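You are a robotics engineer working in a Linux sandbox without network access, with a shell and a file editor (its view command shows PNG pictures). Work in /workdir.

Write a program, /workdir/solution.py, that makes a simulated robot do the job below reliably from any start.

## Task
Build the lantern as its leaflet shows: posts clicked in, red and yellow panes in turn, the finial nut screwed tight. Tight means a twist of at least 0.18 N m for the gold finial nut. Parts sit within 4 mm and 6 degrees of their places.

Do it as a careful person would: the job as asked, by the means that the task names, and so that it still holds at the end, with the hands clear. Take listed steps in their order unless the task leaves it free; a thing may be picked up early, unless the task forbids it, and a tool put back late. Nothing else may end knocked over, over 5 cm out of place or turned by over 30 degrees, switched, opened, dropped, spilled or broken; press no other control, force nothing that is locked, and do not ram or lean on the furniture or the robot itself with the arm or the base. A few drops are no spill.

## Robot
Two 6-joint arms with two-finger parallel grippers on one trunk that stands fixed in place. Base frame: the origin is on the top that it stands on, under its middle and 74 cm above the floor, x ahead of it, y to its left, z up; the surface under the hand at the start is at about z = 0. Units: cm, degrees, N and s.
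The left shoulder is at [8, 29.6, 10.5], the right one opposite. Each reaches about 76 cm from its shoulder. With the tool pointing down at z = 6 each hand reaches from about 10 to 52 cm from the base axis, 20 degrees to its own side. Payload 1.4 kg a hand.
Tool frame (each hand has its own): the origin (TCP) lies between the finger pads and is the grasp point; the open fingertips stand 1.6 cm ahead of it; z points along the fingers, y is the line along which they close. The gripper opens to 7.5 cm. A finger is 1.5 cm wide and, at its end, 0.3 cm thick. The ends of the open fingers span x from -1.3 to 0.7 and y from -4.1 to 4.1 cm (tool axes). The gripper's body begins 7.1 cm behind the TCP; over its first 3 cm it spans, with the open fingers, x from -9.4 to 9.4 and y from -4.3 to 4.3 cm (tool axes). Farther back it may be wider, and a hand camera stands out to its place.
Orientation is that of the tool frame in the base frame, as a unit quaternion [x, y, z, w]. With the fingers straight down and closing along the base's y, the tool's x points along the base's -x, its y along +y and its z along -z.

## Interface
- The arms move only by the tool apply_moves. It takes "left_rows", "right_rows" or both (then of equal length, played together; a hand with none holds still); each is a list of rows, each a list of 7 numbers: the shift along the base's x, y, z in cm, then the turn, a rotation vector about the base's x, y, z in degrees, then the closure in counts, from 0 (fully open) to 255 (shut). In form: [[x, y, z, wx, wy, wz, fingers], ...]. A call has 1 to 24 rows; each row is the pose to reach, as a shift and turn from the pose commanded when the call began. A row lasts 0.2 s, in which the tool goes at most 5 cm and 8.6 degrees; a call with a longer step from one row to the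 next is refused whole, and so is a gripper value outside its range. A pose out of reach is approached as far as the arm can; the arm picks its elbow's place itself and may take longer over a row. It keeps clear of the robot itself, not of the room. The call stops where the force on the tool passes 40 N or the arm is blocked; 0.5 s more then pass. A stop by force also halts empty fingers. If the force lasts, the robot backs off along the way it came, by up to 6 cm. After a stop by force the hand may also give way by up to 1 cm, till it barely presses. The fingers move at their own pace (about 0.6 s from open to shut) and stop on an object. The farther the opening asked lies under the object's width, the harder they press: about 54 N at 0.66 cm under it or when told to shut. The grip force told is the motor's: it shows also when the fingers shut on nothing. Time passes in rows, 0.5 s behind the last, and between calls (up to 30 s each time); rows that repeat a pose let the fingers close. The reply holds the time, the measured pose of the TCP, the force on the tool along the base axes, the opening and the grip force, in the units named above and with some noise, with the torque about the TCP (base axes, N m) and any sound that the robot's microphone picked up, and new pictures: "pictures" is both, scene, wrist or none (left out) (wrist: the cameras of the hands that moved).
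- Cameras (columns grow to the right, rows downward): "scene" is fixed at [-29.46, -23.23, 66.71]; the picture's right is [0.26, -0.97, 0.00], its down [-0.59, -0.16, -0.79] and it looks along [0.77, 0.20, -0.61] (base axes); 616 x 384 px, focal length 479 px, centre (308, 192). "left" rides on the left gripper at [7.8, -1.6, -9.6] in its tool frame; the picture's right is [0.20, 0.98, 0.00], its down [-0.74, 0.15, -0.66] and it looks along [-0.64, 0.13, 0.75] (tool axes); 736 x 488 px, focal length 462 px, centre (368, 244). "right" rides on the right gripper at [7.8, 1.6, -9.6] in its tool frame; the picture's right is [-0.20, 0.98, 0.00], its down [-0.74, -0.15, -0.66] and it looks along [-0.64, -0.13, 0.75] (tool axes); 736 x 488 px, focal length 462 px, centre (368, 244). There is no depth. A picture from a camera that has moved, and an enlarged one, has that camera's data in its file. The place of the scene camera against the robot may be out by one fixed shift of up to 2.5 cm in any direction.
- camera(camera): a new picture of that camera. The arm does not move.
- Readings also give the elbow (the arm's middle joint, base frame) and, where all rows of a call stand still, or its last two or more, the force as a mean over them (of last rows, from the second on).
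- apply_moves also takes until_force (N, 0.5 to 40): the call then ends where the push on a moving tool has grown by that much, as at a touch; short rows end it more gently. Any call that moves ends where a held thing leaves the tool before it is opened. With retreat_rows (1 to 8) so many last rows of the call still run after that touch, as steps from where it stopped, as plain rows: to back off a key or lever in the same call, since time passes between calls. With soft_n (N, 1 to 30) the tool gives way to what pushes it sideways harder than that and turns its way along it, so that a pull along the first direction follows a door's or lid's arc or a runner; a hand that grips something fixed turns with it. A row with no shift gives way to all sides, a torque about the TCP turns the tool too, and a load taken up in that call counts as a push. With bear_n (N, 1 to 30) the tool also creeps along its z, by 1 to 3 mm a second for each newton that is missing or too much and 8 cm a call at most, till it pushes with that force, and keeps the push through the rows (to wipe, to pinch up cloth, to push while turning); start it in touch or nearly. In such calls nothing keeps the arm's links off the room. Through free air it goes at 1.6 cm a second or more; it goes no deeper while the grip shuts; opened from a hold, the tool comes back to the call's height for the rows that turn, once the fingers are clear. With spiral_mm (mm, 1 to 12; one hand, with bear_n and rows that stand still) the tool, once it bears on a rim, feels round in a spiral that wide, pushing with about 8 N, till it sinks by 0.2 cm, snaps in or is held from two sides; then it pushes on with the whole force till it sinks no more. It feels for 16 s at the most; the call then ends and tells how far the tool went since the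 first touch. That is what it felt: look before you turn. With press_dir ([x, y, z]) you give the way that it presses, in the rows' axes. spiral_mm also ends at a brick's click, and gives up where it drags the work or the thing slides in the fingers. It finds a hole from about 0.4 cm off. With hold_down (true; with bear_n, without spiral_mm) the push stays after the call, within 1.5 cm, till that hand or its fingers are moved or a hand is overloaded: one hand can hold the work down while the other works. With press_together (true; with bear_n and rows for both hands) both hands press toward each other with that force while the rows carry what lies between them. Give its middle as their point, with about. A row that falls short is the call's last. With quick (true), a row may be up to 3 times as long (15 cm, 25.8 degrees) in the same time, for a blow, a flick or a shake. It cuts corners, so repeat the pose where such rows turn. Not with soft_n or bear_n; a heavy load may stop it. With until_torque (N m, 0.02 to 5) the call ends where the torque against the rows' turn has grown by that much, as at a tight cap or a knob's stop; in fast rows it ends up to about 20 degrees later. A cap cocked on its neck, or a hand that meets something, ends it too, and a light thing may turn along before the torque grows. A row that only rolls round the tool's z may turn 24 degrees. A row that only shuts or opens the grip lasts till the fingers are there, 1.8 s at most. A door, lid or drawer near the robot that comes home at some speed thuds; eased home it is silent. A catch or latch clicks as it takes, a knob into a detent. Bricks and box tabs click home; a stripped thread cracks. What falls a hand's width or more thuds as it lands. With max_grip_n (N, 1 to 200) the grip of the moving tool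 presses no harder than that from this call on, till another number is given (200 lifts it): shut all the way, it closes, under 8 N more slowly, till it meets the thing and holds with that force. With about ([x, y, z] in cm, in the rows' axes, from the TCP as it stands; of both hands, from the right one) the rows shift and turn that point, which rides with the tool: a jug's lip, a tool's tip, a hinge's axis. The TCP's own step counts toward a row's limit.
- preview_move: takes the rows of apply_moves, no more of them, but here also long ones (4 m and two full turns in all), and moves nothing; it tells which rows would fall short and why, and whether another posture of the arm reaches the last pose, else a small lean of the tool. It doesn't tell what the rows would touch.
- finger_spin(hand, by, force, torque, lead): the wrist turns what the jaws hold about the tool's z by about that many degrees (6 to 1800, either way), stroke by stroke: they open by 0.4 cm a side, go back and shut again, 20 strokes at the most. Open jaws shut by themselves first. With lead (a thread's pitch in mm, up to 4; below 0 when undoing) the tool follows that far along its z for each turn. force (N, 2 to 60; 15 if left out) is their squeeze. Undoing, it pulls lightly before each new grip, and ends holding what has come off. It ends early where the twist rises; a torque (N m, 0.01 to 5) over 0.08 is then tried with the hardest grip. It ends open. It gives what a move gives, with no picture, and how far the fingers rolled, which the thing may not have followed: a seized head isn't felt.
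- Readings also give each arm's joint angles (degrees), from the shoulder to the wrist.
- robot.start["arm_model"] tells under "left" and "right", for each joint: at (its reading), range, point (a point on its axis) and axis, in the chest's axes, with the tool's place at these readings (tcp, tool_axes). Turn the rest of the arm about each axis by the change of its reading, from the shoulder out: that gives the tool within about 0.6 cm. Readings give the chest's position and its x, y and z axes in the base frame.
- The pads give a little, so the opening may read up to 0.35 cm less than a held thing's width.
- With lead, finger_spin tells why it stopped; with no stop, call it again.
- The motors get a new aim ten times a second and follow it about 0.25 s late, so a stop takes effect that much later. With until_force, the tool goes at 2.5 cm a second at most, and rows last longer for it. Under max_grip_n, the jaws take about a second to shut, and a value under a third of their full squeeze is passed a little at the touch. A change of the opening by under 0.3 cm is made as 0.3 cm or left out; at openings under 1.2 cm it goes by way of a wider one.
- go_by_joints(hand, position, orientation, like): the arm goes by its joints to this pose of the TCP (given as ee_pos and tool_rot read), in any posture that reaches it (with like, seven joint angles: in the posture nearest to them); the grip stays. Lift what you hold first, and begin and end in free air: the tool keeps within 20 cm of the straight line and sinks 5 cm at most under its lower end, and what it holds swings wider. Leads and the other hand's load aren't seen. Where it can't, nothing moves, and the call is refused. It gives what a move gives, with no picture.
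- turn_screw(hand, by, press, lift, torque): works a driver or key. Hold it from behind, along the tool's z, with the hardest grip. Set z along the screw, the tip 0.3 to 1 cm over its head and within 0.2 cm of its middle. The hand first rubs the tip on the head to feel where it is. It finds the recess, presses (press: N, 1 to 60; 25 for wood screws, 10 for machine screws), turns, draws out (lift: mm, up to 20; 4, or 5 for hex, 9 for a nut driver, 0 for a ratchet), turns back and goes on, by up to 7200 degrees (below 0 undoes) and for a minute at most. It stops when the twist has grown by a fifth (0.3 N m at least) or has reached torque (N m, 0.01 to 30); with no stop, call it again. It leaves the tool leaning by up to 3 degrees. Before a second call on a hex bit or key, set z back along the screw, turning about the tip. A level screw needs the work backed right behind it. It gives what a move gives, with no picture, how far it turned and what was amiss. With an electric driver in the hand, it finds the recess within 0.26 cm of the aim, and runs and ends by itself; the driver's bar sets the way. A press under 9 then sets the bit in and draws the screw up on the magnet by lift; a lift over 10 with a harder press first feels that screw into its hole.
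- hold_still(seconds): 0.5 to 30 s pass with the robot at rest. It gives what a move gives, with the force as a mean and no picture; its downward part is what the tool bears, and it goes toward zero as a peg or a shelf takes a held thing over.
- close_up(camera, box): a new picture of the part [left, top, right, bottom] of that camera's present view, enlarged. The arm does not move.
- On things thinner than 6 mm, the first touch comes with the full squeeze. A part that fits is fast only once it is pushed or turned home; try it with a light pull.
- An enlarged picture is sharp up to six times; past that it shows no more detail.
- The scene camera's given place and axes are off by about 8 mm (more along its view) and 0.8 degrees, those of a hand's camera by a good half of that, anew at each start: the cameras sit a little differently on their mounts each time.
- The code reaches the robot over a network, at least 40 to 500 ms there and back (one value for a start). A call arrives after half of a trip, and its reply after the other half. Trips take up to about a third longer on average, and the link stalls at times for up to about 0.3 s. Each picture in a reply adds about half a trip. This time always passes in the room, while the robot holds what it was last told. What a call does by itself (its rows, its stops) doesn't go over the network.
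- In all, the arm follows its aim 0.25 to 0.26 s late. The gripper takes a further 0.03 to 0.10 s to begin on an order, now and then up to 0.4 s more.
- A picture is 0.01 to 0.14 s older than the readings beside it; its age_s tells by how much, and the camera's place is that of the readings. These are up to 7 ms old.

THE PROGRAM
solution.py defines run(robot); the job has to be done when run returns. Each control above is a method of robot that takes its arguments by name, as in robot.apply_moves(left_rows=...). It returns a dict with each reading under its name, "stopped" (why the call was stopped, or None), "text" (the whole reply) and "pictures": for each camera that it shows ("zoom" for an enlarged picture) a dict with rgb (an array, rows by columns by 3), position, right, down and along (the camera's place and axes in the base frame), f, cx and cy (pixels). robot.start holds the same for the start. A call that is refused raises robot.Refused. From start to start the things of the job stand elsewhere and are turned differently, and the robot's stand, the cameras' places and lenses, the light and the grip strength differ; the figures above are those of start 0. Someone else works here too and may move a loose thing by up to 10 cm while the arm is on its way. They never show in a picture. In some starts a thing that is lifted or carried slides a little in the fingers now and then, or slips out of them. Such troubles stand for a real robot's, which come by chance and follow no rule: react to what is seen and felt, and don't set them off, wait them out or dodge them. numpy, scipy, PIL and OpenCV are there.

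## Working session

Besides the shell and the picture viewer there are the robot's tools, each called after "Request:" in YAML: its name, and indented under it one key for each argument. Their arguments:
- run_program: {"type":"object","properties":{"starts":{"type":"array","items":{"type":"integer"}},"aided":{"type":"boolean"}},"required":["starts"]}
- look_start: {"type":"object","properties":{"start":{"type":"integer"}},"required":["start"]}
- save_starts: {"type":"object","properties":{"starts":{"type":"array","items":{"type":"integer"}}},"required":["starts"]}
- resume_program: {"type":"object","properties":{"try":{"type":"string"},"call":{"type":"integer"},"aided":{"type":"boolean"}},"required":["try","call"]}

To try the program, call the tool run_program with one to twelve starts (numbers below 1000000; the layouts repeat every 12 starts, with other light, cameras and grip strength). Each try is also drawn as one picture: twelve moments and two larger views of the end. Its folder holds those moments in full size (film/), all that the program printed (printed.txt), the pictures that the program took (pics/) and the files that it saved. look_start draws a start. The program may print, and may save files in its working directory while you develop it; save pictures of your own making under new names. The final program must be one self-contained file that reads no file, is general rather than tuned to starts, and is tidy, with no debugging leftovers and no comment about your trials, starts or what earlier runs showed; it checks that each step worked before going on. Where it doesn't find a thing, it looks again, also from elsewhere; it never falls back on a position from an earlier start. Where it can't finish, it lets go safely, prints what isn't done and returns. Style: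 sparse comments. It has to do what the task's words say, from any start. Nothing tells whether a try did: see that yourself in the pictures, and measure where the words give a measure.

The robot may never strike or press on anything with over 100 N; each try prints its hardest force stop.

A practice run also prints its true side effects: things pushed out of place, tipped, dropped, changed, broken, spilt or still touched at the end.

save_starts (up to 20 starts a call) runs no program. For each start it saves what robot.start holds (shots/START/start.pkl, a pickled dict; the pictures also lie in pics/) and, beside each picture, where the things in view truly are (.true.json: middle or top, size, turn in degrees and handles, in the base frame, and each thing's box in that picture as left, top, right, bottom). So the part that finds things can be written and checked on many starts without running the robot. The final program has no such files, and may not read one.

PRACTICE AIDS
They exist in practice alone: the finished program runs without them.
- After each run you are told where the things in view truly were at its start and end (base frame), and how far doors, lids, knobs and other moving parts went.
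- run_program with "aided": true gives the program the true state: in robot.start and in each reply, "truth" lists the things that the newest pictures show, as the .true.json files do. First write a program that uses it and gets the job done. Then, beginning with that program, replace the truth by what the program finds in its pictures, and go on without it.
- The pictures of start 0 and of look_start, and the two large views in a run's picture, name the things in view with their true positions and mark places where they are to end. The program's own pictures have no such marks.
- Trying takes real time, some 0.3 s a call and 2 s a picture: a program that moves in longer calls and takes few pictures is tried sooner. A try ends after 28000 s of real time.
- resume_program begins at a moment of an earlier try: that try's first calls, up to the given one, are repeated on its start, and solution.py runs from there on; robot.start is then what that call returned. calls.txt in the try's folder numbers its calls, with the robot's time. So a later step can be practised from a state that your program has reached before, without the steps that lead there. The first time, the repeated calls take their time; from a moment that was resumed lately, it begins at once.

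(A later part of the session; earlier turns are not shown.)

```bash
cd /workdir && cat src/d_arm.py
```

```text
# ------------------------------------------------------------ keeping clear

# Upright bodies of each thing: half sizes in x and y, bottom, top, corner radius. The widest ones are six-sided.
BULK = {
    "base": [(9.2, 9.2, 0, DECK, 9.2), (0.4, 0.4, 0, 14.3, 0.4)],
    "roof": [(9.2, 9.2, 0, 1.5, 9.2), (5.5, 5.5, 0, 2.1, 5.5), (3, 3, 0, 2.9, 3), (1.8, 1.8, 0, 3.7, 1.8)],
    "post": [(0.68, 0.68, 0, 9, 0.68)], "red": [(2.55, 0.2, 0, 9.1, 0)], "yellow": [(2.55, 0.2, 0, 9.1, 0)],
    "ring": [(2.07, 2.07, 0, 4.4, 2.07)], "nut": [(1.4, 1.4, 0, 3.7, 1.4)],
    "post rack": [(6, 9.5, 0, 2, 0)], "pane rack": [(8, 9.5, 0, 2, 0)],
    "trunk": [(5.3, 5.3, 0, 11, 5.3), (3, 3, 0, 150, 3)], "shoulder": [(5, 5, 0, 15, 5), (5.5, 10, 0, 1, 0), (5.5, 11, 4, 6, 3)]}
PANE_BALLS = [(x, 0, z, 0.35) for x in np.linspace(-2.25, 2.25, 6) for z in np.linspace(0.35, 8.7, 8)]
CARGO = {kind: np.array(balls, float) for kind, balls in {
    "post": [(0, 0, z, 0.7) for z in np.linspace(0.7, 8.3, 9)], "red": PANE_BALLS, "yellow": PANE_BALLS,
    "ring": [(*p, 1) for p in lathe([(1, 1.2), (3.4, 1.2)], 6)], "nut": [(0, 0, 1, 1.5), (0, 0, 2.5, 1.2)],
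    "roof": [(*p, 0.8) for p in np.r_[lathe([(0.7, 8.4)], 30), lathe([(0.7, 5.5), (0.7, 2.5)], 12)]]}.items()}
FINGER_BALLS = np.array([
    (x, t / 2, z, max(t / 2, 0.25)) for z, back, front, t, n in [
        (1.35, -0.6, 0.3, 0.35, 3), (0.8, -1.1, 0.45, 0.45, 3), (0.2, -1.7, 0.45, 0.55, 4), (-0.5, -2.4, 0.35, 0.7, 4),
        (-1.3, -3.1, 0.2, 0.9, 4), (-2.2, -4, 0, 1.2, 4), (-3.2, -5, -0.2, 1.5, 4), (-4.3, -6.3, -0.4, 1.9, 4),
        (-5.6, -8.8, -0.6, 2.2, 5)] for x in np.linspace(back, front, n)])
HAND_BALLS = np.array([(x, y, -7.9, 1.7) for x in (-8, -5.6, -3.2, -0.8) for y in (-5, -2.6, 0, 2.6, 5)]
                      + [(-4.4, 0, z, 3.5) for z in (-11, -14, -17, -20)] + [(x, 0, -12, 1.5) for x in (1, 3.5, 6)])
EASY = rad([(-88, -50, 40, 5, -64, -111), (88, 50, 150, 82, 64, 111)])
LEVER = np.array([45, 42, 35, 22, 18, 12])


def gap_to(thing, P):
    """Distance of points from a thing's bodies."""
    X = np.abs(apply(inv(thing.world()), P.reshape(-1, 3)) + (0, 0, 100)) - (0, 0, 100)
    best = np.full(len(X), 99.)
    for hx, hy, z0, z1, r in BULK[thing.kind]:
        a, b = X[:, 0] - hx + r, X[:, 1] - hy + r
        side = np.hypot(np.maximum(a, 0), np.maximum(b, 0)) + np.minimum(np.maximum(a, b), 0) - r
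        if r > 9:
            side = np.maximum(0.866 * X[:, 0] + 0.5 * X[:, 1], X[:, 1]) - 0.88 * r
        end = np.maximum(z0 - X[:, 2], X[:, 2] - z1)
        best = np.minimum(best, np.hypot(np.maximum(side, 0), np.maximum(end, 0)) + np.minimum(np.maximum(side, end), 0))
    return best.reshape(P.shape[:-1])


def extent(things):
    """Corners of boxes round the things."""
    return np.concatenate([apply(t.world(), block(2 * hx, 2 * hy, z0, z1)) for t in things for hx, hy, z0, z1, _ in BULK[t.kind]])


def fence_round(points):
    return ConvexHull(np.asarray(points)[:, :2]).equations


def inside(fence, P):
    return -(P[..., :2] @ fence[:, :2].T + fence[:, 2]).max(-1)


class Room:
    """What is known to stand about, and the fences within which nothing else does."""

    def __init__(self, robot):
        self.arms = [Arm(robot, name, self) for name in HANDS]
        self.left, self.right = self.arms
        self.things, self.lost, self.seats = [], [], []
        self.fixed = [Node("trunk", np.eye(4))] + [Node("shoulder", pose(arm.root * (1, 1, 0))) for arm in self.arms]
        self.home = []
        for arm in self.arms:
            P, r = arm.balls(arm.q[None])
            self.home.append(np.concatenate([P[0] + r[:, None] * d for d in lathe([(0, 1)], 8)]))
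        self.home = np.concatenate(self.home)
        self.kit, self.floor, self.whim = np.zeros((0, 3)), 14.3, 0
        self.widen([])

    def widen(self, things):
        """Takes the ground under these things into the fences."""
        for thing in things:
            hx, hy, _, _, r = BULK[thing.kind][0]
            rim = lathe([(0, r + 2.5)], 12) if r else rounded(2 * hx + 5, 2 * hy + 5, 2.5, 0, 1)
            self.kit = np.r_[self.kit, apply(thing.world(), rim)]
        ground, low = np.r_[self.kit, block(20, 52, 0, 1, (2, 0))], self.home[self.home[:, 2] < 20]
        self.ground_fence, self.low_fence = fence_round(ground), fence_round(np.r_[ground, low[low[:, 0] > 25]])
        self.sides = (self.kit[:, 1] + 2).min(initial=-43.3), (self.kit[:, 1] - 2).max(initial=45)
        self.high_fence = fence_round(np.r_[self.kit, self.home, block(30, 78, 0, 1), block(1, 50, 0, 1, (58, 0))])

    def of(self, *kinds):
        return [t for t in self.things if t.kind in kinds]

    def family(self, thing):
        return [t for t in self.things if thing in t.chain()]

    def lose(self, part):
        """Notes that a part is not where it was thought to be."""
        part.attach(None)
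        self.things.remove(part)
        self.lost.append(part)
        self.unseat(part)

    def unseat(self, part):
        for seat in self.seats:
            if seat.part is part:
                seat.part = None

    def other(self, arm):
        return self.right if arm is self.left else self.left

    def in_sight(self):
        return self.things + [n for arm in self.arms for n in (arm.hand, arm.camera, *arm.fingers)]


# -------------------------------------------------------------------- arms

class Arm:
    """One arm. Its readings differ from the truth: `hand` is the best estimate of the true tool pose."""

    def __init__(self, robot, name, room):
        self.robot, self.name, self.room = robot, name, room
        self.root = np.add(robot.start["arm_model"][name]["point"][0], robot.start["chest position"])
        self.root[2] = robot.start["chest position"][2]
        self.hand = Node("palm", np.eye(4))
        self.fingers = [Node("finger", np.eye(4), self.hand) for _ in range(2)]
        self.zero, self.tool, self.shift, self.skew = np.zeros(6), np.eye(4), np.zeros(3), np.eye(3)
        self.held, self.span, self.closure = None, 0, 0
        self.lens = np.array([robot.start["pictures"][name][k] for k in ("cx", "cy", "f")])
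        self.read(robot.start)
        self.command, self.ahead = self.reading.copy(), deg(self.q[0])
        self.mount = inv(self.reading) @ camera_pose(robot.start["pictures"][name])
        self.camera = Node("lens", self.mount, self.hand)
        self.random, self.clicked = np.random.default_rng(1), False

    def read(self, reply):
        get = lambda key: np.array(reply[f"{self.name}_{key}"], float)
        self.reading = pose(get("ee_pos"), Rotation.from_quat(get("tool_rot")).as_matrix())
        self.width, self.force, self.torque = float(get("width")), get("contact_force"), get("ft_torque")
        self.put(inverse(self.root, self.reading)[0])
        for finger, s in zip(self.fingers, (1, -1)):
            finger.T = pose((0, s * self.width / 2, 0), np.diag([1., s, 1]))

    def put(self, q):
        self.q, self.hand.T = q, self.true(q)[0]

    def true(self, q):
        T, joints = forward(self.root, q + self.zero)
        T = T @ self.tool
        return pose(T[..., :3, 3] + self.shift, self.skew @ T[..., :3, :3]), joints

    def trust(self):
        """Keeps what a fit found about the hand's pose."""
        T = self.true(self.q)[0]
        self.shift = self.shift + self.hand.place - T[:3, 3]
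        self.skew = expm(logm(self.hand.T[:3, :3] @ T[:3, :3].T @ self.skew))

    def solve(self, T):
        return inverse(self.root, pose(T[..., :3, 3] - self.shift, self.skew.T @ T[..., :3, :3]) @ inv(self.tool), self.zero)

    def to_read(self, T):
        """What the readings will show when the tool is truly at T."""
        return forward(self.root, self.solve(T)[0])[0]

    def balls(self, q, width=None, cargo=True):
        """Balls that fill the arm and what it carries; the arm's own big ones come first."""
        T, joints = self.true(q)
        width = self.width if width is None else width
        F = FINGER_BALLS + (0, width / 2, 0, 0)
        local = [[(*self.mount[:3, 3] - 1.2 * self.mount[:3, 2], 2.6)], HAND_BALLS, F, F * (1, -1, 1, 1)]
        if cargo and self.held:
            local.append(np.c_[apply(self.held.T, CARGO[self.held.kind][:, :3]), CARGO[self.held.kind][:, 3]])
        local = np.concatenate(local)
        shoulder, elbow, pitch, wrist = joints
        limbs = [a + s * (b - a) for a, b, ss in ((shoulder, elbow, (0.5, 0.75, 1)), (elbow, pitch, (0.2, 0.4, 0.6, 0.8, 1)),
                                                  (pitch, wrist, (0.5, 1))) for s in ss]
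        limbs.append(wrist + 6.5 * unit(np.cross(wrist - pitch, np.cross(UP, shoulder - self.root))))
        P = np.concatenate([np.stack(limbs, -2), apply(T, local[:, :3])], -2)
        return P, np.r_[np.full(len(limbs), 4.), local[:, 3]]

    def clearance(self, q, width=None, cargo=True, skip=(), beside=None):
        """For each posture the room around the arm in cm, less a share that grows away from the fingertips.

        beside: postures of the other arm to reckon with, if not its present one.
        """
        if len(q) > 500:
            return np.concatenate([self.clearance(half, width, cargo, skip, beside) for half in np.array_split(q, 2)])
        P, r = self.balls(q, width, cargo)
        room, big = self.room, r > 1.45
        grown = r + 0.8 * big
        gap = P[..., 2] - room.floor + 0.5 * (r < 0.27)
        for thing in room.things + room.fixed:
            if thing not in skip and self.hand not in thing.chain():
                E = extent([thing])
                near = (np.abs(P - (E.max(0) + E.min(0)) / 2) < np.ptp(E, axis=0) / 2 + grown[:, None] + 4).all(-1)
                gap[near] = np.minimum(gap[near], gap_to(thing, P[near]))
        ground, low, high = (inside(fence, P) for fence in (room.ground_fence, room.low_fence, room.high_fence))
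        z = P[..., 2]
        fence = np.min([np.maximum(ground, z - 6.5), np.maximum(low + np.maximum(z - 8, 0) / 3, z - 21), high], 0) + 2
        fence[:, :3] = 99
        elbow_y = P[:, 2, 1] - np.outer((0, 4), np.cos(q[:, 1] + q[:, 2]) * np.sin(q[:, 0]))
        elbow_in = np.minimum(elbow_y - room.sides[0], room.sides[1] - elbow_y).min(0) - 4.2 - 3.5 * np.abs(np.cos(q[:, 0]))
        wrist_out = ((P[:, 9] - self.root) * turn(2, q[:, 0])[:, :, 0]).sum(1)
        upper, lens = unit(P[:, 2] - P[:, 0]), P[:, 11] - P[:, 2]
        lens_out = norm(lens - upper * np.clip((lens * upper).sum(1), -UPPER, 0)[:, None], axis=1) - 6.3
        gap = np.minimum(gap, fence) - grown
        gap = np.min([np.where(big | (gap > 0), gap, 10 * gap).min(-1), 4 * elbow_in, wrist_out - 6, 3 * lens_out], 0)
        other = room.other(self)
        for posture in [other.q] if beside is None else beside:
            Q, s = other.balls(posture[None])
            mine, theirs = (np.flatnonzero((k > 1.75) | (np.arange(len(k)) % 4 == 0)) for k in (r, s))
            between = cdist(P[:, mine].reshape(-1, 3), Q[0, theirs]) - s[theirs]
            gap = np.minimum(gap, (between.min(1).reshape(len(q), -1) - r[mine]).min(1) - 2.5)
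        return gap

    def connect(self, ends):
        """Postures from one end to the other, clear of everything and high where they can be; or None."""
        tight = np.minimum(self.clearance(ends) - 0.25, 1.5)

        def free(a, b):
            q = a + np.linspace(0, 1, int(norm((b - a) * LEVER) / 1.3) + 2)[:, None] * (b - a)
            need = np.minimum(1.5, (tight + 0.12 * norm((q[:, None] - ends) * LEVER, axis=2)).min(1))
            return all((self.clearance(q[k::3]) > need[k::3]).all() for k in range(min(3, len(q))))

        if norm((ends[1] - ends[0]) * LEVER) < 12 and free(*ends):
            return ends
        for scatter in (0.25, 0.5):
            s = np.clip(self.random.uniform(-0.3, 1.3, (400, 1)), 0, 1).repeat(6, 1)
            s[::3, 0] = self.random.permutation(s[::3, 0])
            q = ends[0] + s * (ends[1] - ends[0]) + self.random.normal(0, scatter, (400, 6)) * self.random.uniform(0.1, 1, (400, 1))
            q = np.clip(q, LOW + 0.08, HIGH - 0.08)[(np.abs(q[:, 4]) < 1.3) & (q[:, 2] > 0.6)]
            q = np.r_[ends, q[self.clearance(q) > 2]]
            low = np.clip(16.5 - self.lowest(q), 0, 12) / 3
            cost = (norm((q[:, None] - q) * LEVER, axis=2) + 3) * (1 + np.maximum(low[:, None], low))
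            checked = set()
            for _ in range(40):
                before = dijkstra(cost, indices=1, return_predecessors=True)[1]
                if before[0] < 0:
                    break
                path = [0]
                while path[-1] != 1:
                    path.append(before[path[-1]])
                for a, b in zip(path, path[1:]):
                    if (a, b) not in checked and not free(q[a], q[b]):
                        cost[a, b] = cost[b, a] = 0
                        break
                    checked.add((a, b))
                else:
                    return q[path]

    def way_out(self, q):
        """Short steps from a posture to one that is high up and has room around it."""
        way, gap = [q], self.clearance(q[None])[0]
        while len(way) < 25 and (gap < 2.5 or self.lowest(way[-1][None])[0] < 16):
            q = way[-1] + 2 * unit(self.random.normal(size=(80, 6))) / LEVER
            room = deg(np.minimum(q - LOW, HIGH - q).min(1))
            gaps = np.minimum(self.clearance(q), self.clearance((q + way[-1]) / 2) + 0.2)
            score = np.where((gaps > min(gap - 0.05, 1.5)) & (room > 2), 2 * np.minimum(gaps, 3) + self.lowest(q), -np.inf)
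            if not np.isfinite(score.max()):
                break
            way.append(q[np.argmax(score)])
            gap = gaps[np.argmax(score)]
        return np.array(way)

    def route(self, goal):
        path = self.connect(np.array([self.q, goal]))
        if path is None:
            out, back = self.way_out(self.q), self.way_out(goal)
            path = self.connect(np.array([out[-1], back[-1]]))
            if path is None:
                raise Trouble(f"no clear way for the {self.name} arm")
            path = np.r_[out[:-1], path, back[-2::-1]]
        return path

    def play(self, poses, **options):
        """Runs the commanded poses as rows; tells whether all of them ran."""
        poses = list(poses)
        while poses:
            cm, degrees = apart(self.command, poses[0])
            poses[:1] = line(self.command, poses[0], int(max(cm / 4.5, degrees / 8)) + 1)
            part, poses = poses[:24], poses[24:]
            rows = [[*(T[:3, 3] - self.command[:3, 3]).tolist(), *deg(logm(T[:3, :3] @ self.command[:3, :3].T)).tolist(),
                     self.closure] for T in part]
            self.reply = self.robot.apply_moves(**{self.name + "_rows": rows}, **options)
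            for arm in self.room.arms:
                arm.read(self.reply)
            self.clicked |= any(word in self.reply["text"] for word in ("snap", "click"))
            cut = bool(self.reply["stopped"]) or "out of reach" in self.reply["text"]
            cm, degrees = apart(self.reading, part[-1])
            lost = cut or cm > 2.5 or degrees > 8 or "now the measured" in self.reply["text"]
            self.command = self.reading.copy() if lost else part[-1].copy()
            on_cut(self) if cut else 0  #D
            if self.held and self.closure == 255:
                self.check_hold()
            if cut:
                return False
        return True

    def check_hold(self):
        """If the part has slipped out, opens the fingers at once: they may have shut on something else."""
        if "left the tool" in self.reply["text"]:
            self.read(self.robot.hold_still(seconds=1))
        if self.width < self.span / 2:
            part, self.held = self.held, None
            self.room.lose(part)
            self.jaws(self.span + 1.5)
            raise Trouble(f"the {part.kind} slipped out of the fingers")

    def travel(self, T, midway=None, path=None):
        """Through free air to the true pose T. midway is called before the hand comes down among the things."""
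        if apart(self.hand.T, T)[0] > 12:
            self.shift, self.skew = np.zeros(3), np.eye(3)
        goal, room = self.solve(T)
        if room < 0:
            raise Trouble(f"out of the {self.name} arm's reach")
        path, q = self.route(goal) if path is None else path, []
        path[0], path[-1], self.command = self.q, goal, self.reading.copy()
        for a, b in zip(path, path[1:]):
            fine = forward(self.root, a + np.linspace(0, 1, 41)[:, None] * (b - a))[0]
            steps = np.array([apart(A, B) for A, B in zip(fine, fine[1:])]).max(0) * 40
            n = int(max(steps / (3.6, 7.5))) + 1
            q += list(a + np.arange(1, n + 1)[:, None] / n * (b - a))
        k = max(np.flatnonzero(self.lowest(np.array(q)) > 11.5), default=-1) + 1
        poses = forward(self.root, np.array(q))[0]
        for leg, then in ((poses[:k], midway), (poses[k:], None)) if midway and 0 < k < len(q) else ((poses, None),):
            if not self.play(leg):
                raise Trouble(f"the {self.name} arm was stopped on its way")
            if then:
                then()

    def travel_to_one(self, poses, midway=None):
        """To the first of these poses that there is a way to; tells whether there was one."""
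        for _ in range(3):
            if not len(poses):
                break
            try:
                path = self.route(self.solve(poses[0])[0])
            except Trouble:
                poses = poses[norm(poses[:, :3, 3] - poses[0, :3, 3], axis=1) > 8]
            else:
                self.travel(poses[0], midway, path)
                return True
        return False

    def parking(self):
        return pose(self.root * (1, 1, 0) + rz(self.ahead) @ (21, 0, 33), pointing(self.ahead, 45))

    def rise(self):
        """Straight up from the start pose, and into parking."""
        self.slide(pose(self.hand.place * (1, 1, 0) + (0, 0, 18.5), pointing(0, 16)))
        self.park()

    def park(self):
        if apart(self.hand.T, self.parking())[0] > 3:
            self.travel(self.parking())
        if not self.held and self.closure < 255:
            self.jaws(0)

    def make_room(self):
        """Parks, or else goes to the nearest posture that leaves the other arm a way to its parking."""
        other, q = self.room.other(self), self.random.uniform(*EASY, (6000, 6))
        q = q[self.lowest(q) > 15.5]
        q = q[self.clearance(q, beside=np.linspace(other.q, other.solve(other.parking())[0], 7)) > 2]
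        q = q[np.argsort(norm((q - self.q) * LEVER, axis=1))]
        self.travel_to_one(np.r_[self.parking()[None], self.true(q)[0]])

    def slide(self, T, step=1.5, **options):
        """Straight to the true pose T."""
        goal = self.to_read(T)
        cm, degrees = apart(self.command, goal)
        return self.play(line(self.command, goal, int(max(cm / step, degrees / 6)) + 1), **options)

    def nudge(self, d, step=1.5, **options):
        """Shifts the commanded pose."""
        return self.play(line(self.command, shifted(self.command, d), int(norm(d) / step) + 1), **options)

    def swing(self, T, centre, degrees, **options):
        """Round an upright axis, to the true pose T turned by so many degrees."""
        angles = np.linspace(self.turned(T), degrees, int(abs(degrees - self.turned(T)) / 7) + 2)[1:]
        return self.play(self.to_read(orbit(T, centre, angles)), **options)

    def turned(self, T):
        return deg(logm(self.hand.T[:3, :3] @ T[:3, :3].T)[2])

    def lag(self):
        """How much higher the tool stands than it is told to."""
        return self.reading[2, 3] - self.command[2, 3]

    def settle(self, T, within=0.08, tries=3):
        """To the true pose T, making up for the joints' give."""
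        for _ in range(tries):
            goal = self.to_read(T)
            miss, twist = goal[:3, 3] - self.reading[:3, 3], logm(goal[:3, :3] @ self.reading[:3, :3].T)
            if norm(miss) < within and deg(norm(twist)) < 1:
                break
            aim = pose(self.command[:3, 3] + miss, expm(twist) @ self.command[:3, :3])
            self.play(line(self.command, aim, int(max(norm(miss), deg(norm(twist)) / 4)) + 1))

    def steady(self, T):
        """Like settle, but finer, and for the lower end of the held part."""
        goal, tip = self.to_read(T), self.held.T[:3, 3]
        for _ in range(7):
            miss, twist = apply(goal, tip) - apply(self.reading, tip), logm(goal[:3, :3] @ self.reading[:3, :3].T)
            askew = deg(norm(twist)) > 1
            if norm(miss * (1, 1, 0.5)) < 0.06 and not askew:
                break
            R = expm(twist * askew) @ self.command[:3, :3]
            aim = pose(apply(self.command, tip) + 0.7 * miss - R @ tip, R)
            self.play(line(self.command, aim, int(max(norm(miss), deg(norm(twist)) / 4)) + 1))

    def jaws(self, width, **options):
        self.closure = int(round(255 * np.clip(1 - width / 7.5, 0, 1)))
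        self.play([self.command], **options)

    def look(self, around=None):
        """A picture from the hand's camera, enlarged round some points if they are given."""
        if around is not None:
            C = apply(inv(self.camera.world()), around)
            uv = self.lens[:2] + self.lens[2] * C[:, :2] / np.maximum(C[:, 2:], 1)
            size = 2 * self.lens[:2]
            half = size / 2 * np.clip(((np.ptp(uv, axis=0) + 30) / size).max(), 0.2, 1)
            middle = np.clip((uv.min(0) + uv.max(0)) / 2, half, size - half)
            if half[0] < 0.4 * size[0]:
                box = np.r_[np.ceil(middle - half), np.floor(middle + half)].astype(int).tolist()
                return View(self.robot.close_up(camera=self.name, box=box)["pictures"]["zoom"], self.camera)
        return View(self.robot.camera(camera=self.name)["pictures"][self.name], self.camera)

    def sees(self, T, points, wide=False):
        """For each pose of the hand, which points are in its picture and not behind its shut or wide open fingers."""
        C = apply(inv(T @ self.camera.T), points)
        u, v = np.moveaxis(self.lens[:2] + self.lens[2] * C[..., :2] / np.maximum(C[..., 2:], 1), -1, 0)
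        edge = np.where(np.abs(u - 368) < 85, 410, 140) if wide else np.minimum(150 + np.abs(u - 380), 420)
        return (C[..., 2] > 3) & (u > 30) & (u < 700) & (v > 30) & (v < edge)

    def lowest(self, q):
        P, r = self.balls(q)
        return (P[..., 2] - r).min(1)

    def lookouts(self, point):
        """Some postures from which the point is in the picture."""
        q = self.random.uniform(*EASY, (30000, 6))
        T = self.true(q)[0]
        seen = (self.sees(T, [point]) | self.sees(T, [point], True))[:, 0]
        return q[seen & (T[:, 2, 3] > 5) & (T[:, 0, 3] > 0) & (norm(T[:, :3, 3] - point, axis=1) < 48)][:2000]

    def viewpoints(self, point, distances=(24, 34), pixel=(368, 120), sway=(90, 20), n=3000):
        """Reachable, clear poses from which the point shows near this pixel."""
        rnd = self.random
        R = (pointing(heading(point - self.root) + rnd.uniform(-100, 100, n), rnd.uniform(-30, 60, n))
             @ turn(0, rnd.normal(0, 0.25, n)))
        uv = (np.array(pixel) + rnd.uniform(-1, 1, (n, 2)) * sway - self.lens[:2]) / self.lens[2]
        sight = apply(self.camera.T, unit(np.c_[uv, np.ones(n)]) * rnd.uniform(*distances, (n, 1)))
        T = pose(point - np.einsum("nij,nj->ni", R, sight), R)
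        q, room = self.solve(T)
        ok = (room > 6) & (np.abs(q[:, 4]) < 1.2)
        T, q = T[ok], q[ok]
        ok = self.clearance(q) > 2 if len(q) else []
        return T[ok], q[ok]
```

```bash
cd /workdir && cat src/g_job.py src/h_run.py
```

```text
# ----------------------------------------------------------------- handling

# Points that the watching hand should see, from the mouth of each seat.
SIGHTS = {"post": [(0, 0, 0.2), (0, 0, 0.9), (0, 0, 2), (0, 0, 5)], "ring": [(0, 0, -6), (0, 0, -0.5), (0, 0, 0.5), (0, 0, 2)],
          "red": [(x, 0, z) for x in (-2.2, 2.2) for z in (0.3, 1, 4, 8)], "nut": [(0, 0, z) for z in (-0.4, 0.5, 1.5, 3)],
          "roof": [(0, 0, -7), *lathe([(1.5, 10)], 6), *lathe([(-11, 10)], 3)]}
SIGHTS["yellow"] = SIGHTS["red"]
IN_GRIP_PUSH, THUMB_PUSH, TWIST, PITCH = 26, 40, 0.3, 0.125
ASIDE = 0.17 * np.array([(0, 0), (1, 0), (-1, 0), (0, 1), (0, -1), (1, 1), (-1, -1), (1, -1), (-1, 1)])


def in_grip(part):
    """What is known of a part's pose in the fingers: it can slide and swing between them."""
    A = np.kron(np.eye(2), part.T[:3, :3])
    cov = np.linalg.inv(A.T @ spread([0.2, 0.04, 0.2], [0.7, 0.5, 0.7]) @ A)
    about, pinch = part.T[1, :3], inv(part.T)[:3, 3]
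    sway = rad(3) * np.r_[np.cross(pinch, about), about]
    cov[5, 5] += rad(4) ** 2 * (part.kind == "roof")
    return part.T.copy(), np.linalg.inv(cov + np.outer(sway, sway))


def trace_slide(fit, part):
    """Fits anew a part that has slid or swung far in the fingers."""
    start, tried = fit.free[part][0], []
    for T in (pose(R=ry(sway)) @ start @ pose((0, 0, slide)) for sway in (0, -9, 9, -18, 18) for slide in (0, -0.8, 0.8, 1.6)):
        part.T = T
        share, length = Fit([(view, [part]) for view, _ in fit.looks], {part: in_grip(part)}, fit.things).refine((0.5, 0.25)).support()
        tried.append((share * length / (length + 8), part.T))
    part.T = max(tried, key=lambda trial: trial[0])[1]
    fit.free[part] = in_grip(part)
    fit.refine((0.5, 0.25, 0.15))


class Job:
    def __init__(self, robot):
        self.robot, self.room = robot, Room(robot)
        self.survey, self.base, self.steps, self.plan, self.fumbles = Survey(self.room), None, [], None, 0

    def fix(self, arms, anchor, cm, loose=None, glance=False):
        """Looks with these hands and refines their poses, the anchor's and those of the parts on it or in a hand."""
        family = self.room.family(anchor)
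        held = [arm.held for arm in arms if arm.held]
        free = {arm.hand: (arm.hand.T.copy(), spread(0.4 * cm, 0.6 * cm)) for arm in arms}
        free.update({part: in_grip(part) for part in held})
        free.update({part: (part.rest, spread(0.3, 4) if part is loose else spread(0.1, 1)) for part in family if part.parent})
        free[anchor] = resting(anchor, 0.4 * cm, 12 * cm) if anchor.kind == "nut" or anchor.axis[2] < 0.9 else resting(anchor, 0.15, 0.6)
        around = np.concatenate([extent([t]) + d for t in family + held for d in (-1.5, 1.5)])
        fit = Fit([(arm.look(around), family + held) for arm in arms], free, self.room.in_sight())
        before = {node: node.T for node in free}
        keep(self, fit)  #D
        coarse = Fit([(view, family) for view, _ in fit.looks], free, fit.things)
        fit.best_of(lambda: fit.refine([c for c in (1.2, 0.8, 0.5) if c <= cm] + [0.25, 0.15]),
                    lambda: coarse.rough(1.5 * cm) and fit.refine())
        for part in held:
            if fit.support([part])[0] < 0.6 and not glance:
                report(self, fit, "before slid")  #D
                trace_slide(fit, part)
        report(self, fit, ("glance " if glance else "fix ") + anchor.kind)  #D
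        share, length = fit.support(family)
        wrong = any(s < 0.45 and n > 25 for s, n in (fit.support(family, view) for view, _ in fit.looks))
        if glance or wrong or share < 0.55 or length < 15:
            for node, T in before.items():
                node.T = T
            if wrong or not glance:
                raise Trouble(f"the {anchor.kind} is not seen where it was")
        for arm in arms:
            arm.trust()
        return fit

    def glance(self, arm, anchor):
        """A check on the way that the anchor is still there."""
        return lambda: arm.sees(arm.hand.T, extent([anchor])).any() and self.fix([arm], anchor, 1.2, glance=True)

    def vantage(self, arm, work, q, points):
        """Rates postures q of the other arm for watching the points while this arm goes through the postures work."""
        other = self.room.other(arm)
        T, gap = other.true(q)[0], other.clearance(q, 7.5, beside=[*work, arm.q])
        eye = (T @ other.camera.T)[:, :3, 3]
        shut, wide = other.sees(T, points), other.sees(T, points, True)
        shown = np.where((wide.sum(1) > shut.sum(1))[:, None], wide, shut)
        sight = points + unit(eye[:, None] - points)[:, None] * np.arange(1, 22, 0.4)[:, None, None]
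        B, r = arm.balls(work[-1:], cargo=False)
        coarse = sight[:, ::2]
        shown &= (cdist(coarse.reshape(-1, 3), B[0]) > r + 0.2).all(1).reshape(coarse.shape[:3]).all(1)
        for thing in self.room.things:
            if arm.hand not in thing.chain() and norm(thing.place - points[0]) < 30:
                shown &= (gap_to(thing, sight) > 0.1).all(1) | (gap_to(thing, points) < 0)
        way, across = unit(points.mean(0) - eye), arm.true(work[-1])[0][:3, 1]
        score = (8 * shown.mean(1) + 4 * np.minimum(np.abs(way @ across), 0.8) - norm(points.mean(0) - eye, axis=1) / 20
                 - 2 * np.abs(way[:, 2] + 0.55) + np.minimum(gap, 3.5) / 2 + np.minimum(other.lowest(q), 16) / 5
                 - 2 * np.maximum(np.abs(q[:, 0]) - 1, 0))
        return score - (gap < 2) * (14 - 3 * gap), gap > 1.8

    def watch(self, arm, anchor, points, poses):
        """Sets the other hand where its camera sees the points while this one works at the poses, if there is a way."""
        other, work = self.room.other(arm), arm.solve(np.array(poses))[0]
        q = other.lookouts(points.mean(0))
        q = np.r_[other.q[None], q[np.argsort(-other.clearance(q, 7.5, beside=work[-1:]))[:200]]]
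        score, safe = self.vantage(arm, work, q, points)
        for scatter in (0.2, 0.15, 0.1):
            more = np.repeat(q[np.argsort(-score)[:15]], 10, 0) + other.random.normal(0, scatter, (150, 6))
            more = np.clip(more, *EASY)
            q, score, safe = (np.concatenate(x) for x in zip((q, score, safe), (more, *self.vantage(arm, work, more, points))))
        order = np.argsort(-score)
        T = other.true(q[order[safe[order]]])[0]
        print("  watch", len(T), score.max().round(1), (T[:1] @ other.camera.T)[:, :3, 3].round(), deg(q[order[0]]).round())  #D
        there = other.travel_to_one(T, self.glance(other, anchor))
        if there and other.sees(other.hand.T, points, True).sum() > other.sees(other.hand.T, points).sum():
            other.jaws(7.5)
        return there

    def spares(self, planner, many=False):
        kind = planner.part.kind
        if kind in ("ring", "roof", "nut"):
            return planner.table_seats(many)
        free = [seat for seat in self.room.seats if seat.takes(planner.part)]
        slots = [seat.twin() for seat in free if seat.holder is self.base and many and kind != "post"]
        flat = planner.table_seats(many) if planner.part.parent is None else []
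        return slots + flat + [seat for seat in free if seat.holder is not self.base]

    def best_move(self, parts, seat):
        """Of these parts the one to take for the seat, and the plan for its next move; or None."""
        planners = [Planner(self.room, part) for part in parts]
        plans = [planner.direct(seat) for planner in planners]
        for many in (False, True):
            for k, planner in enumerate(planners if max((plan.score for plan in plans), default=0) < 2 else []):
                plan = planner.detour(seat, self.spares(planner, many))
                if plan and plan.score - 3 > plans[k].score:
                    plans[k] = plan._replace(score=plan.score - 3)
        moves = [(part, plan) for part, plan in zip(parts, plans) if plan.score > -np.inf]
        return max(moves, key=lambda move: move[1].score, default=None)

    def choose(self, seat):
        """The next move for this seat. Parts that lie about or are at a stopover come before those in the racks.

        A part on the table that the fingers can't get at is first shoved into the open; then there is no move yet.
        A slot that no pane can be brought to gets one from another slot.
        """
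        parts = [part for part in self.room.of(seat.kind) if part not in [s.part for s in self.steps]]
        about = [part for part in parts if part.parent in (None, self.base)]
        move = self.best_move(about, seat) if self.fumbles < 3 else None
        self.fumbles %= 3
        if not move and any(self.shove(part) for part in about if part.parent is None):
            return None
        move = move or self.best_move([part for part in parts if part not in about], seat)
        if not move and parts and seat.kind in PRINT:
            move = self.best_move([s.part for s in self.steps if s.kind == seat.kind and s.part], seat)
        if not move:
            raise Trouble(f"no way to grasp the {seat.kind} and bring it in" if parts else f"no {seat.kind} is to be seen")
        return move

    def shove(self, part):
        """Pushes a part toward open table with the shut fingertips; tells whether there was a way to."""
        push = Planner(self.room, part).shove()
        if not push:
            return False
        arm, T, shift = push
        print("SHOVE", part.kind, arm.name, T[:3, 3], shift)  #D
        self.park(self.room.other(arm))
        arm.jaws(0)
        arm.travel(backed(shifted(T, 0.4 * UP), 5))
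        if arm.slide(shifted(T, 0.8 * UP), 0.8, until_force=20):
            arm.settle(shifted(T, 0.6 * UP), 0.15, 2)
            self.touch(arm, lambda d=(0, 0, 0): shifted(T, d), 0)
            arm.nudge(max(arm.lag() - 0.1, 0) * UP)
            arm.nudge(shift, 0.5, until_force=20)
            show(arm, f"shoved {(arm.hand.T - T)[:3, 3].round(1)}")  #D
        part.T = shifted(part.T, (arm.hand.T - T)[:3, 3] * (1, 1, 0))
        arm.slide(shifted(arm.hand.T, 3 * UP - 0.7 * unit(shift)))
        self.room.lose(part)
        self.look_over()
        return True

    def look_over(self):
        self.park(*self.room.arms)
        self.survey.review()

    def onward(self, arm, seats):
        """A new plan for the part that is already in the hand: into one of these seats, a spare one, or onto the table."""
        planner = Planner(self.room, arm.held)
        for seats in (seats, self.spares(planner), self.spares(planner, True), planner.table_seats(True, (30, 60, 90))):
            plans = [planner.as_held(arm, self.plan.hold, s) for s in seats if not s.part]
            if plans and max(plan.score for plan in plans) > -np.inf:
                return max(plans, key=lambda plan: plan.score)
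        raise Trouble(f"no place to bring the {arm.held.kind} to")

    def approach(self, part, plan):
        """Brings the open hand before the part, whose frame is first turned into the like one that the plan means."""
        arm, anchor, spin = plan.arm, part.chain()[-1], inv(part.world()) @ plan.pick @ inv(plan.grasp)
        part.T, part.rest = part.T @ spin, part.rest @ spin
        self.park(self.room.other(arm))
        arm.jaws(plan.hold.opening)
        arm.travel(backed(plan.pick, 5), self.glance(arm, anchor))
        self.fix([arm], anchor, 1.2)
        if arm.solve(np.array([backed(part.world() @ plan.grasp, cm) for cm in (0, 1.5)]))[1].min() < 1:
            raise Trouble(f"the {part.kind} lies otherwise than planned")

    def grasp(self, part, plan):
        arm, hold, goal = plan.arm, plan.hold, lambda d=(0, 0, 0): shifted(part.world() @ plan.grasp, d)
        self.approach(part, plan)
        try:
            if not arm.slide(backed(goal(), 1.5)):
                raise Trouble(f"the hand was stopped near the {part.kind}")
            arm.settle(backed(goal(), 1.5), 0.15, 1)
            seen = self.fix([arm], part.chain()[-1], 0.5).support([part])[0]
            if hold.low and not part.parent:
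                arm.settle(goal((0.7 - hold.low) * UP), 0.1, 3)
                self.touch(arm, goal, hold.low)
            else:
                arm.settle(goal(), 0.1, 3)
            if arm.lag() > 0.5:
                arm.nudge((arm.lag() - 0.2) * UP)
            arm.jaws(0, max_grip_n=hold.grip)
            show(arm, "closed")  #D
            if not max(hold.width - 0.5, 0.15) < arm.width < hold.width + 0.4:
                if seen < 0.4:
                    self.room.lose(part)
                raise Trouble(f"the fingers did not get the {part.kind}")
        except Trouble:
            self.withdraw(plan)
            raise

    def take(self, part, plan):
        arm = plan.arm
        self.fumbles += 1
        self.grasp(part, plan)
        self.fumbles = 0
        self.room.unseat(part)
        part.attach(arm.hand)
        part.T[1, 3] -= apply(part.T, (0, 0, plan.hold.height))[1]
        arm.held, arm.span = part, arm.width
        arm.nudge((0, 0, 3), 0.7)

    def withdraw(self, plan):
        plan.arm.jaws(plan.hold.opening)
        plan.arm.slide(backed(plan.arm.hand.T, 5))

    def aim(self, part, plan):
        """A function that gives the tool's pose with the part at a shift from its seat."""
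        seat = plan.seat
        now = inv(seat.node.world()) @ plan.place @ part.T
        wanted = min(seat.poses, key=lambda T: apart(T, now)[1])
        if seat.holder and TURNS[part.kind] > 6:
            wanted = wanted @ pose(R=rz(heading((inv(wanted) @ now)[:3, 0])))
        return lambda d=(0, 0, 0): shifted(seat.node.world() @ wanted @ inv(part.T), d)

    def sight(self, arm, holder, cm):
        """Both hands look at the held part and at where it is to go."""
        fit = self.fix([arm, self.room.other(arm)], holder, cm)
        if fit.support([arm.held])[0] < 0.4:
            raise Trouble(f"the {arm.held.kind} is not seen well in the fingers")

    def hover(self, plan, goal, aside=(0, 0)):
        """Brings the part just over the mouth of its seat, or a little aside of it; gives the goal so shifted."""
        arm, over = plan.arm, plan.seat.shifts()[-1]
        for _ in range(4):
            arm.settle(goal(over), 0.1, 2)
            before = arm.hand.place - goal(over)[:3, 3]
            self.sight(arm, plan.seat.holder, 0.5)
            print("  miss", np.round(apart(arm.hand.T, goal(over)), 2), true_of(self, arm.held), true_of(self, plan.seat.holder))  #D
            if norm(arm.hand.place - goal(over)[:3, 3] - before) < 0.25 and apart(arm.hand.T, goal(over))[1] < 2:
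                break
        aside = rz(heading(arm.hand.place - self.room.other(arm).camera.place))[:, :2] @ aside
        arm.steady(goal(over + aside))
        return lambda d=(0, 0, 0): goal(aside + d)

    def lower(self, arm, goal, z, step=0.4, **options):
        """Lowers the part to z over its seat; tells whether it followed."""
        force = arm.force[2]
        ran = arm.nudge(goal((0, 0, z))[:3, 3] - arm.hand.place, step, **options)
        show(arm, f"lower {z:.1f} at {(arm.hand.T - goal())[:3, 3].round(2)}")  #D
        return ran and (arm.hand.T - goal())[2, 3] - z < (0.45 if arm.force[2] - force < 4 else 0.28)

    def seek(self, arm, goal):
        """Feels round for the rod with a part that hangs on it, for as long as the part sinks; tells whether it is down."""
        heights = [np.inf, (arm.hand.T - goal())[2, 3]]
        while 0.5 < heights[-1] < heights[-2] - 0.5:
            arm.play([arm.command] * 2, bear_n=10, spiral_mm=4, press_dir=[0, 0, -1])
            show(arm, f"seek at {(arm.hand.T - goal())[:3, 3].round(2)}")  #D
            arm.command = arm.reading.copy()
            heights.append((arm.hand.T - goal())[2, 3])
        return heights[-1] < 0.5

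    def enter(self, plan, goal):
        """Lowers the part into its seat. After a miss it aims aside, first along the watching camera's sight."""
        arm, seat = plan.arm, plan.seat
        arm.clicked = False
        for aside in ASIDE * (1.7 if seat.kind == "roof" else 1):
            aimed = self.hover(plan, goal, aside)
            if self.lower(arm, aimed, max(seat.mouth - 0.8, 0), 0.3):
                for z in (1, -0.05) if seat.kind == "ring" else (-0.05,):
                    self.lower(arm, aimed, z, 0.5, until_force=18)
            if (arm.hand.T - goal())[2, 3] < 0.5 or seat.kind == "roof" and self.seek(arm, goal):
                return aimed()
            arm.slide(goal(seat.shifts()[-1]), 0.5)
        raise Trouble(f"the {seat.kind} does not go in")

    def press(self, arm, T, most):
        """Presses straight down over the pose T till a click is heard, and eases off."""
        for _ in range(16):
            if arm.clicked or arm.force[2] > most or arm.hand.place[2] < T[2, 3] - 0.5:
                break
            arm.settle(pose((*T[:2, 3], arm.hand.place[2] - 0.3), T[:3, :3]), 0, 1)
            show(arm, f"press at {(arm.hand.T - T)[:3, 3].round(2)} {apart(arm.hand.T, T)[1]:.1f}")  #D
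            if arm.reply["stopped"]:
                break
        arm.slide(arm.hand.T, 0.5)

    def thumb(self, arm, post):
        """Presses a post home with the shut fingertips."""
        back = arm.hand.T
        tip = apply(pose(R=back[:3, :3]), [(-0.4, 0, 1.4), (0.65, 0, 1.4)])
        goal = lambda z: pose(apply(post.world(), (0, 0, 9 + z)) - tip[np.argmin(tip[:, 2])], back[:3, :3])
        arm.jaws(0, max_grip_n=200)
        arm.slide(goal(1.2))
        arm.settle(goal(0.6), 0.08)
        arm.clicked = False
        self.press(arm, goal(0), THUMB_PUSH)
        arm.slide(goal(1.2), 0.5)
        arm.slide(back)

    def let_go(self, plan, T, loose=False):
        """Notes that the part is now in its seat, at T."""
        part, plan.arm.held = plan.arm.held, None
        part.parent, part.T, plan.seat.part, plan.seat.loose = None, T, part, loose
        part.attach(plan.seat.holder)
        part.rest = part.T.copy()

    def confirm(self, plan):
        """Sees that the part sits in its seat."""
        seat, part = plan.seat, plan.seat.part
        fit = self.fix([plan.arm, self.room.other(plan.arm)], seat.holder, 0.8, loose=part)
        middle = (0, 0, BULK[part.kind][-1][3] / 2)
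        cm, degrees = norm(apply(part.T, middle) - apply(part.rest, middle)), angle(part.axis, UP)
        if part.kind == "roof":
            degrees = 2 * apart(part.T, part.rest)[1]
        print("  confirm", part.kind, np.round(fit.support([part]), 2), round(cm, 2), round(degrees, 1), true_of(self, part))  #D
        if fit.support([part])[0] < 0.45 or cm > 0.6 or degrees > 8:
            if fit.support([part])[0] < 0.6:
                self.room.lose(part)
            seat.part, part.rest = None, part.T.copy()
            raise Trouble(f"the {part.kind} does not sit right")

    def set_down(self, part, plan):
        arm, seat, goal = plan.arm, plan.seat, self.aim(part, plan)
        self.park(self.room.other(arm))
        arm.travel(goal(seat.shifts()[0]))
        arm.slide(goal(seat.shifts()[-1]))
        self.lower(arm, goal, -0.15, 0.3)
        self.let_go(plan, goal() @ part.T if seat.settled is None else seat.node.world() @ seat.settled)
        self.withdraw(plan)

    def put(self, part, plan):
        arm, seat, goal = plan.arm, plan.seat, self.aim(part, plan)
        if not seat.holder:
            return self.set_down(part, plan)
        points = apply(seat.node.world(), np.array(SIGHTS[part.kind]) + (0, 0, seat.mouth))
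        poses = [backed(goal(), 5), *(move @ goal() for move in seat.moves()), goal((0, 0, seat.mouth))]
        self.park(self.room.other(arm))
        arm.travel(goal(seat.shifts()[0]), self.glance(arm, seat.holder))
        if not self.watch(arm, seat.holder, points, poses):
            arm.park()
            self.watch(arm, seat.holder, points, poses)
            arm.travel(goal(seat.shifts()[0]))
        self.sight(arm, seat.holder, 1.2)
        clicks = part.kind == "post" and seat.holder is self.base
        try:
            for d in seat.shifts()[:-1]:
                arm.settle(goal(d), 0.2, 2)
            if part.kind == "nut":
                return self.thread(plan, goal)
            home = self.enter(plan, goal)
            if clicks:
                self.press(arm, home, IN_GRIP_PUSH)
        except Trouble:
            if arm.held:
                for d in seat.shifts()[::-1]:
                    arm.slide(goal(d), 0.8)
            raise
        self.let_go(plan, goal() @ part.T, clicks and not arm.clicked)
        self.withdraw(plan)
        self.confirm(plan)

    def touch(self, arm, goal, below=0.2):
        """Lowers the tool toward the goal till it bears on something; gives its pose there."""
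        lag, force, height = arm.lag(), arm.force[2], lambda: (arm.hand.T - goal())[2, 3]
        for _ in range(14):
            arm.settle(goal((0, 0, height() - 0.15)), 0, 1)
            show(arm, f"touch {(arm.hand.T - goal())[:3, 3].round(2)}")  #D
            if arm.lag() - lag > 0.3 or arm.force[2] > max(force, 2) + 9 or height() < -below:
                break
        return goal((0, 0, height()))

    def stroke_ends(self, arm, T, centre):
        """How far the hand can turn from the pose T about the rod, clockwise and back."""
        q, room = arm.solve(orbit(T, centre, np.arange(-130, 131, 5)))
        ok = (room > 5) & (np.abs(q[:, 4]) < 1.2) & (arm.clearance(q, 4.6, False, self.room.family(self.base)) > 0.5)
        on, back = (5 * np.argmin(np.r_[side, False]) for side in (ok[25::-1], ok[27:]))
        on = min(on, max(65, 130 - back))
        return -on, min(back, 130 - on)

    def thread(self, plan, goal):
        """Starts the nut on the rod, and tries with a light pull whether it has caught."""
        arm, nut = plan.arm, plan.arm.held
        for aside in ASIDE:
            aimed = self.hover(plan, goal, aside)
            arm.nudge((0, 0, 0.4))
            free, T = arm.lag(), self.touch(arm, aimed)
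            centre = (T @ nut.T)[:3, 3]
            end, start = self.stroke_ends(arm, T, centre)
            end = max(end, -FIRST_TURN)
            arm.swing(shifted(T, -0.2 * UP), centre, end, until_torque=TWIST)
            show(arm, f"first turn {end} {start} free {free:.2f}")  #D
            arm.slide(shifted(orbit(T, centre, end), 0.5 * UP))
            show(arm, "pull")  #D
            if arm.lag() < free - 0.17:
                arm.slide(orbit(T, centre, end))
                self.let_go(plan, orbit(T, centre, end) @ nut.T, True)
                return self.screw(plan, T)
            arm.swing(shifted(T, 0.5 * UP), centre, min(start, 30))
            arm.swing(shifted(T, 0.8 * UP), centre, 0)
        raise Trouble("the nut does not catch on the thread")

    def tighten(self, arm, T, centre, end, friction):
        """Turns the nut on in small steps; tells whether its twist, less the joints' friction, came up to TWIST."""
        for degrees in np.arange(arm.turned(T) - 2, end - 5, -2)[:12]:
            arm.play([arm.to_read(orbit(T, centre, degrees))] * 2)
            show(arm, f"tighten {degrees:.0f} {friction:.2f}")  #D
            if arm.torque[2] - friction > TWIST:
                print(f"The nut's twist is {arm.torque[2] - friction:.2f} N m.")
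                return True
        return False

    def screw(self, plan, T):
        """Screws the nut tight in strokes from the tool pose T. It bears down a little, so that the base does not turn along."""
        arm, seat, nut = plan.arm, plan.seat, plan.seat.part
        centre, top, turned, friction, tight = nut.place, nut.T[2, 3], 0, [0.1], False
        other = self.room.other(arm)
        level = T = shifted(T, (centre[2] + plan.hold.height - apply(T, (0, 0, 1.2))[2]) * UP)
        arm.jaws(plan.hold.opening)
        try:
            other.travel_to_one(other.parking()[None])
            end, start = self.stroke_ends(arm, T, centre)
            print("  strokes", end, start, centre)  #D
            while not tight:
                if turned > 9 * 360 or start - end < 40:
                    raise Trouble("the nut does not come tight")
                nut.T[2, 3] = nut.rest[2, 3] = max(top - turned / 360 * PITCH, NUT_SEAT)
                level = shifted(T, (max(nut.T[2, 3], min(top, NUT_SEAT + 0.35)) - top) * UP)
                arm.swing(level, centre, start)
                arm.settle(orbit(level, centre, start), 0.1, 1)
                arm.jaws(0, max_grip_n=plan.hold.grip)
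                if not 2.1 < arm.width < 3.1:
                    raise Trouble("the nut is not between the fingers")
                bearing = shifted(level, -0.3 * UP)
                ran = arm.swing(bearing, centre, end, until_torque=0.22)
                show(arm, f"turn {start - arm.turned(T):.0f} {turned:.0f}")  #D
                if ran and arm.torque[2] < np.median(friction) + 0.15:
                    friction.append(arm.torque[2])
                else:
                    tight = self.tighten(arm, bearing, centre, end, np.median(friction))
                    peek(self, "tightened")  #D
                turned += max(start - arm.turned(T), 20)
                arm.jaws(plan.hold.opening)
        finally:
            arm.jaws(plan.hold.opening)
            arm.swing(level, centre, 0)
            self.withdraw(plan)
        nut.T[2, 3] = nut.rest[2, 3] = NUT_SEAT
        seat.loose = False
        self.confirm(plan)

    def secure(self, seat):
        """Comes back to a post that has not clicked, or to a nut that is not tight."""
        part = seat.part
        self.plan = plan = Planner(self.room, part).in_place(seat)
        if plan.score == -np.inf:
            raise Trouble(f"no way to get at the {part.kind}")
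        if part.kind == "nut":
            self.grasp(part, plan)
            return self.screw(plan, plan.arm.hand.T)
        self.approach(part, plan)
        for _ in range(2):
            self.thumb(plan.arm, part)
            seat.loose = not plan.arm.clicked
            self.confirm(plan)
            if not seat.loose:
                return
        print("A post was pressed hard, but no click was heard.")
        seat.loose = False

    def park(self, *arms):
        """Parks these arms; if one finds no way, the other arm makes room first."""
        for arm in arms:
            try:
                arm.park()
            except Trouble:
                self.room.other(arm).make_room()
                arm.park()

    def open_seats(self):
        return [seat for seat in self.steps if not seat.part or seat.loose]

    def advance(self, seat):
        """One move toward filling this seat."""
        part = self.plan and self.plan.arm.held
        if part:
            self.plan = self.onward(self.plan.arm, [seat] if self.plan.hold.use == "final" and part.kind == seat.kind else [])
        elif seat.part:
            return self.secure(seat)
        else:
            move = self.choose(seat)
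            if not move:
                return
            part, self.plan = move
            tell_plan(self, seat)  #D
            self.take(part, self.plan)
        self.put(part, self.plan)

    def build(self):
        """Goes through the leaflet. After a setback, and at the end, it looks everything over."""
        self.base = self.base or self.survey.begin()
        self.steps = self.steps or lantern_seats(self.base, self.room.arms)
        self.room.seats += [s for s in self.steps if s not in self.room.seats]
        moves, unsure = Counter(), False
        while unsure or self.open_seats():
            seat = next(iter(self.open_seats()), None)
            moves[seat] += 1
            if moves[seat] > 24:
                raise Trouble("too many setbacks")
            try:
                if unsure:
                    self.look_over()
                    unsure = False
                else:
                    checkpoint(self)  #D
                    self.room.whim = np.clip(0.4 * (moves[seat] - 3), 0, 2)
                    self.advance(seat)
                    unsure = not self.open_seats()
            except (Trouble, ValueError, self.robot.Refused) as trouble:
                traceback.print_exc() if not isinstance(trouble, Trouble) else 0  #D
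                print("Setback:", trouble)
                unsure = True

    def leave(self):
        """Sets down what a hand still holds, and takes the hands clear."""
        for _ in range(3):
            try:
                if self.plan and self.plan.arm.held:
                    self.plan = self.onward(self.plan.arm, [])
                    self.put(self.plan.arm.held, self.plan)
                return self.park(*self.room.arms)
            except (Trouble, ValueError, self.robot.Refused) as trouble:
                print("Setback:", trouble)


def run(robot):
    job = Job(robot)
    try:
        job.build()
    except (Trouble, ValueError, robot.Refused) as trouble:
        print("Giving up:", trouble)
    job.leave()
    left = [seat.kind for seat in job.open_seats()] if job.steps else ["the whole lantern"]
    print("Not done: " + ", ".join(left) if left else "The lantern is built.")
```

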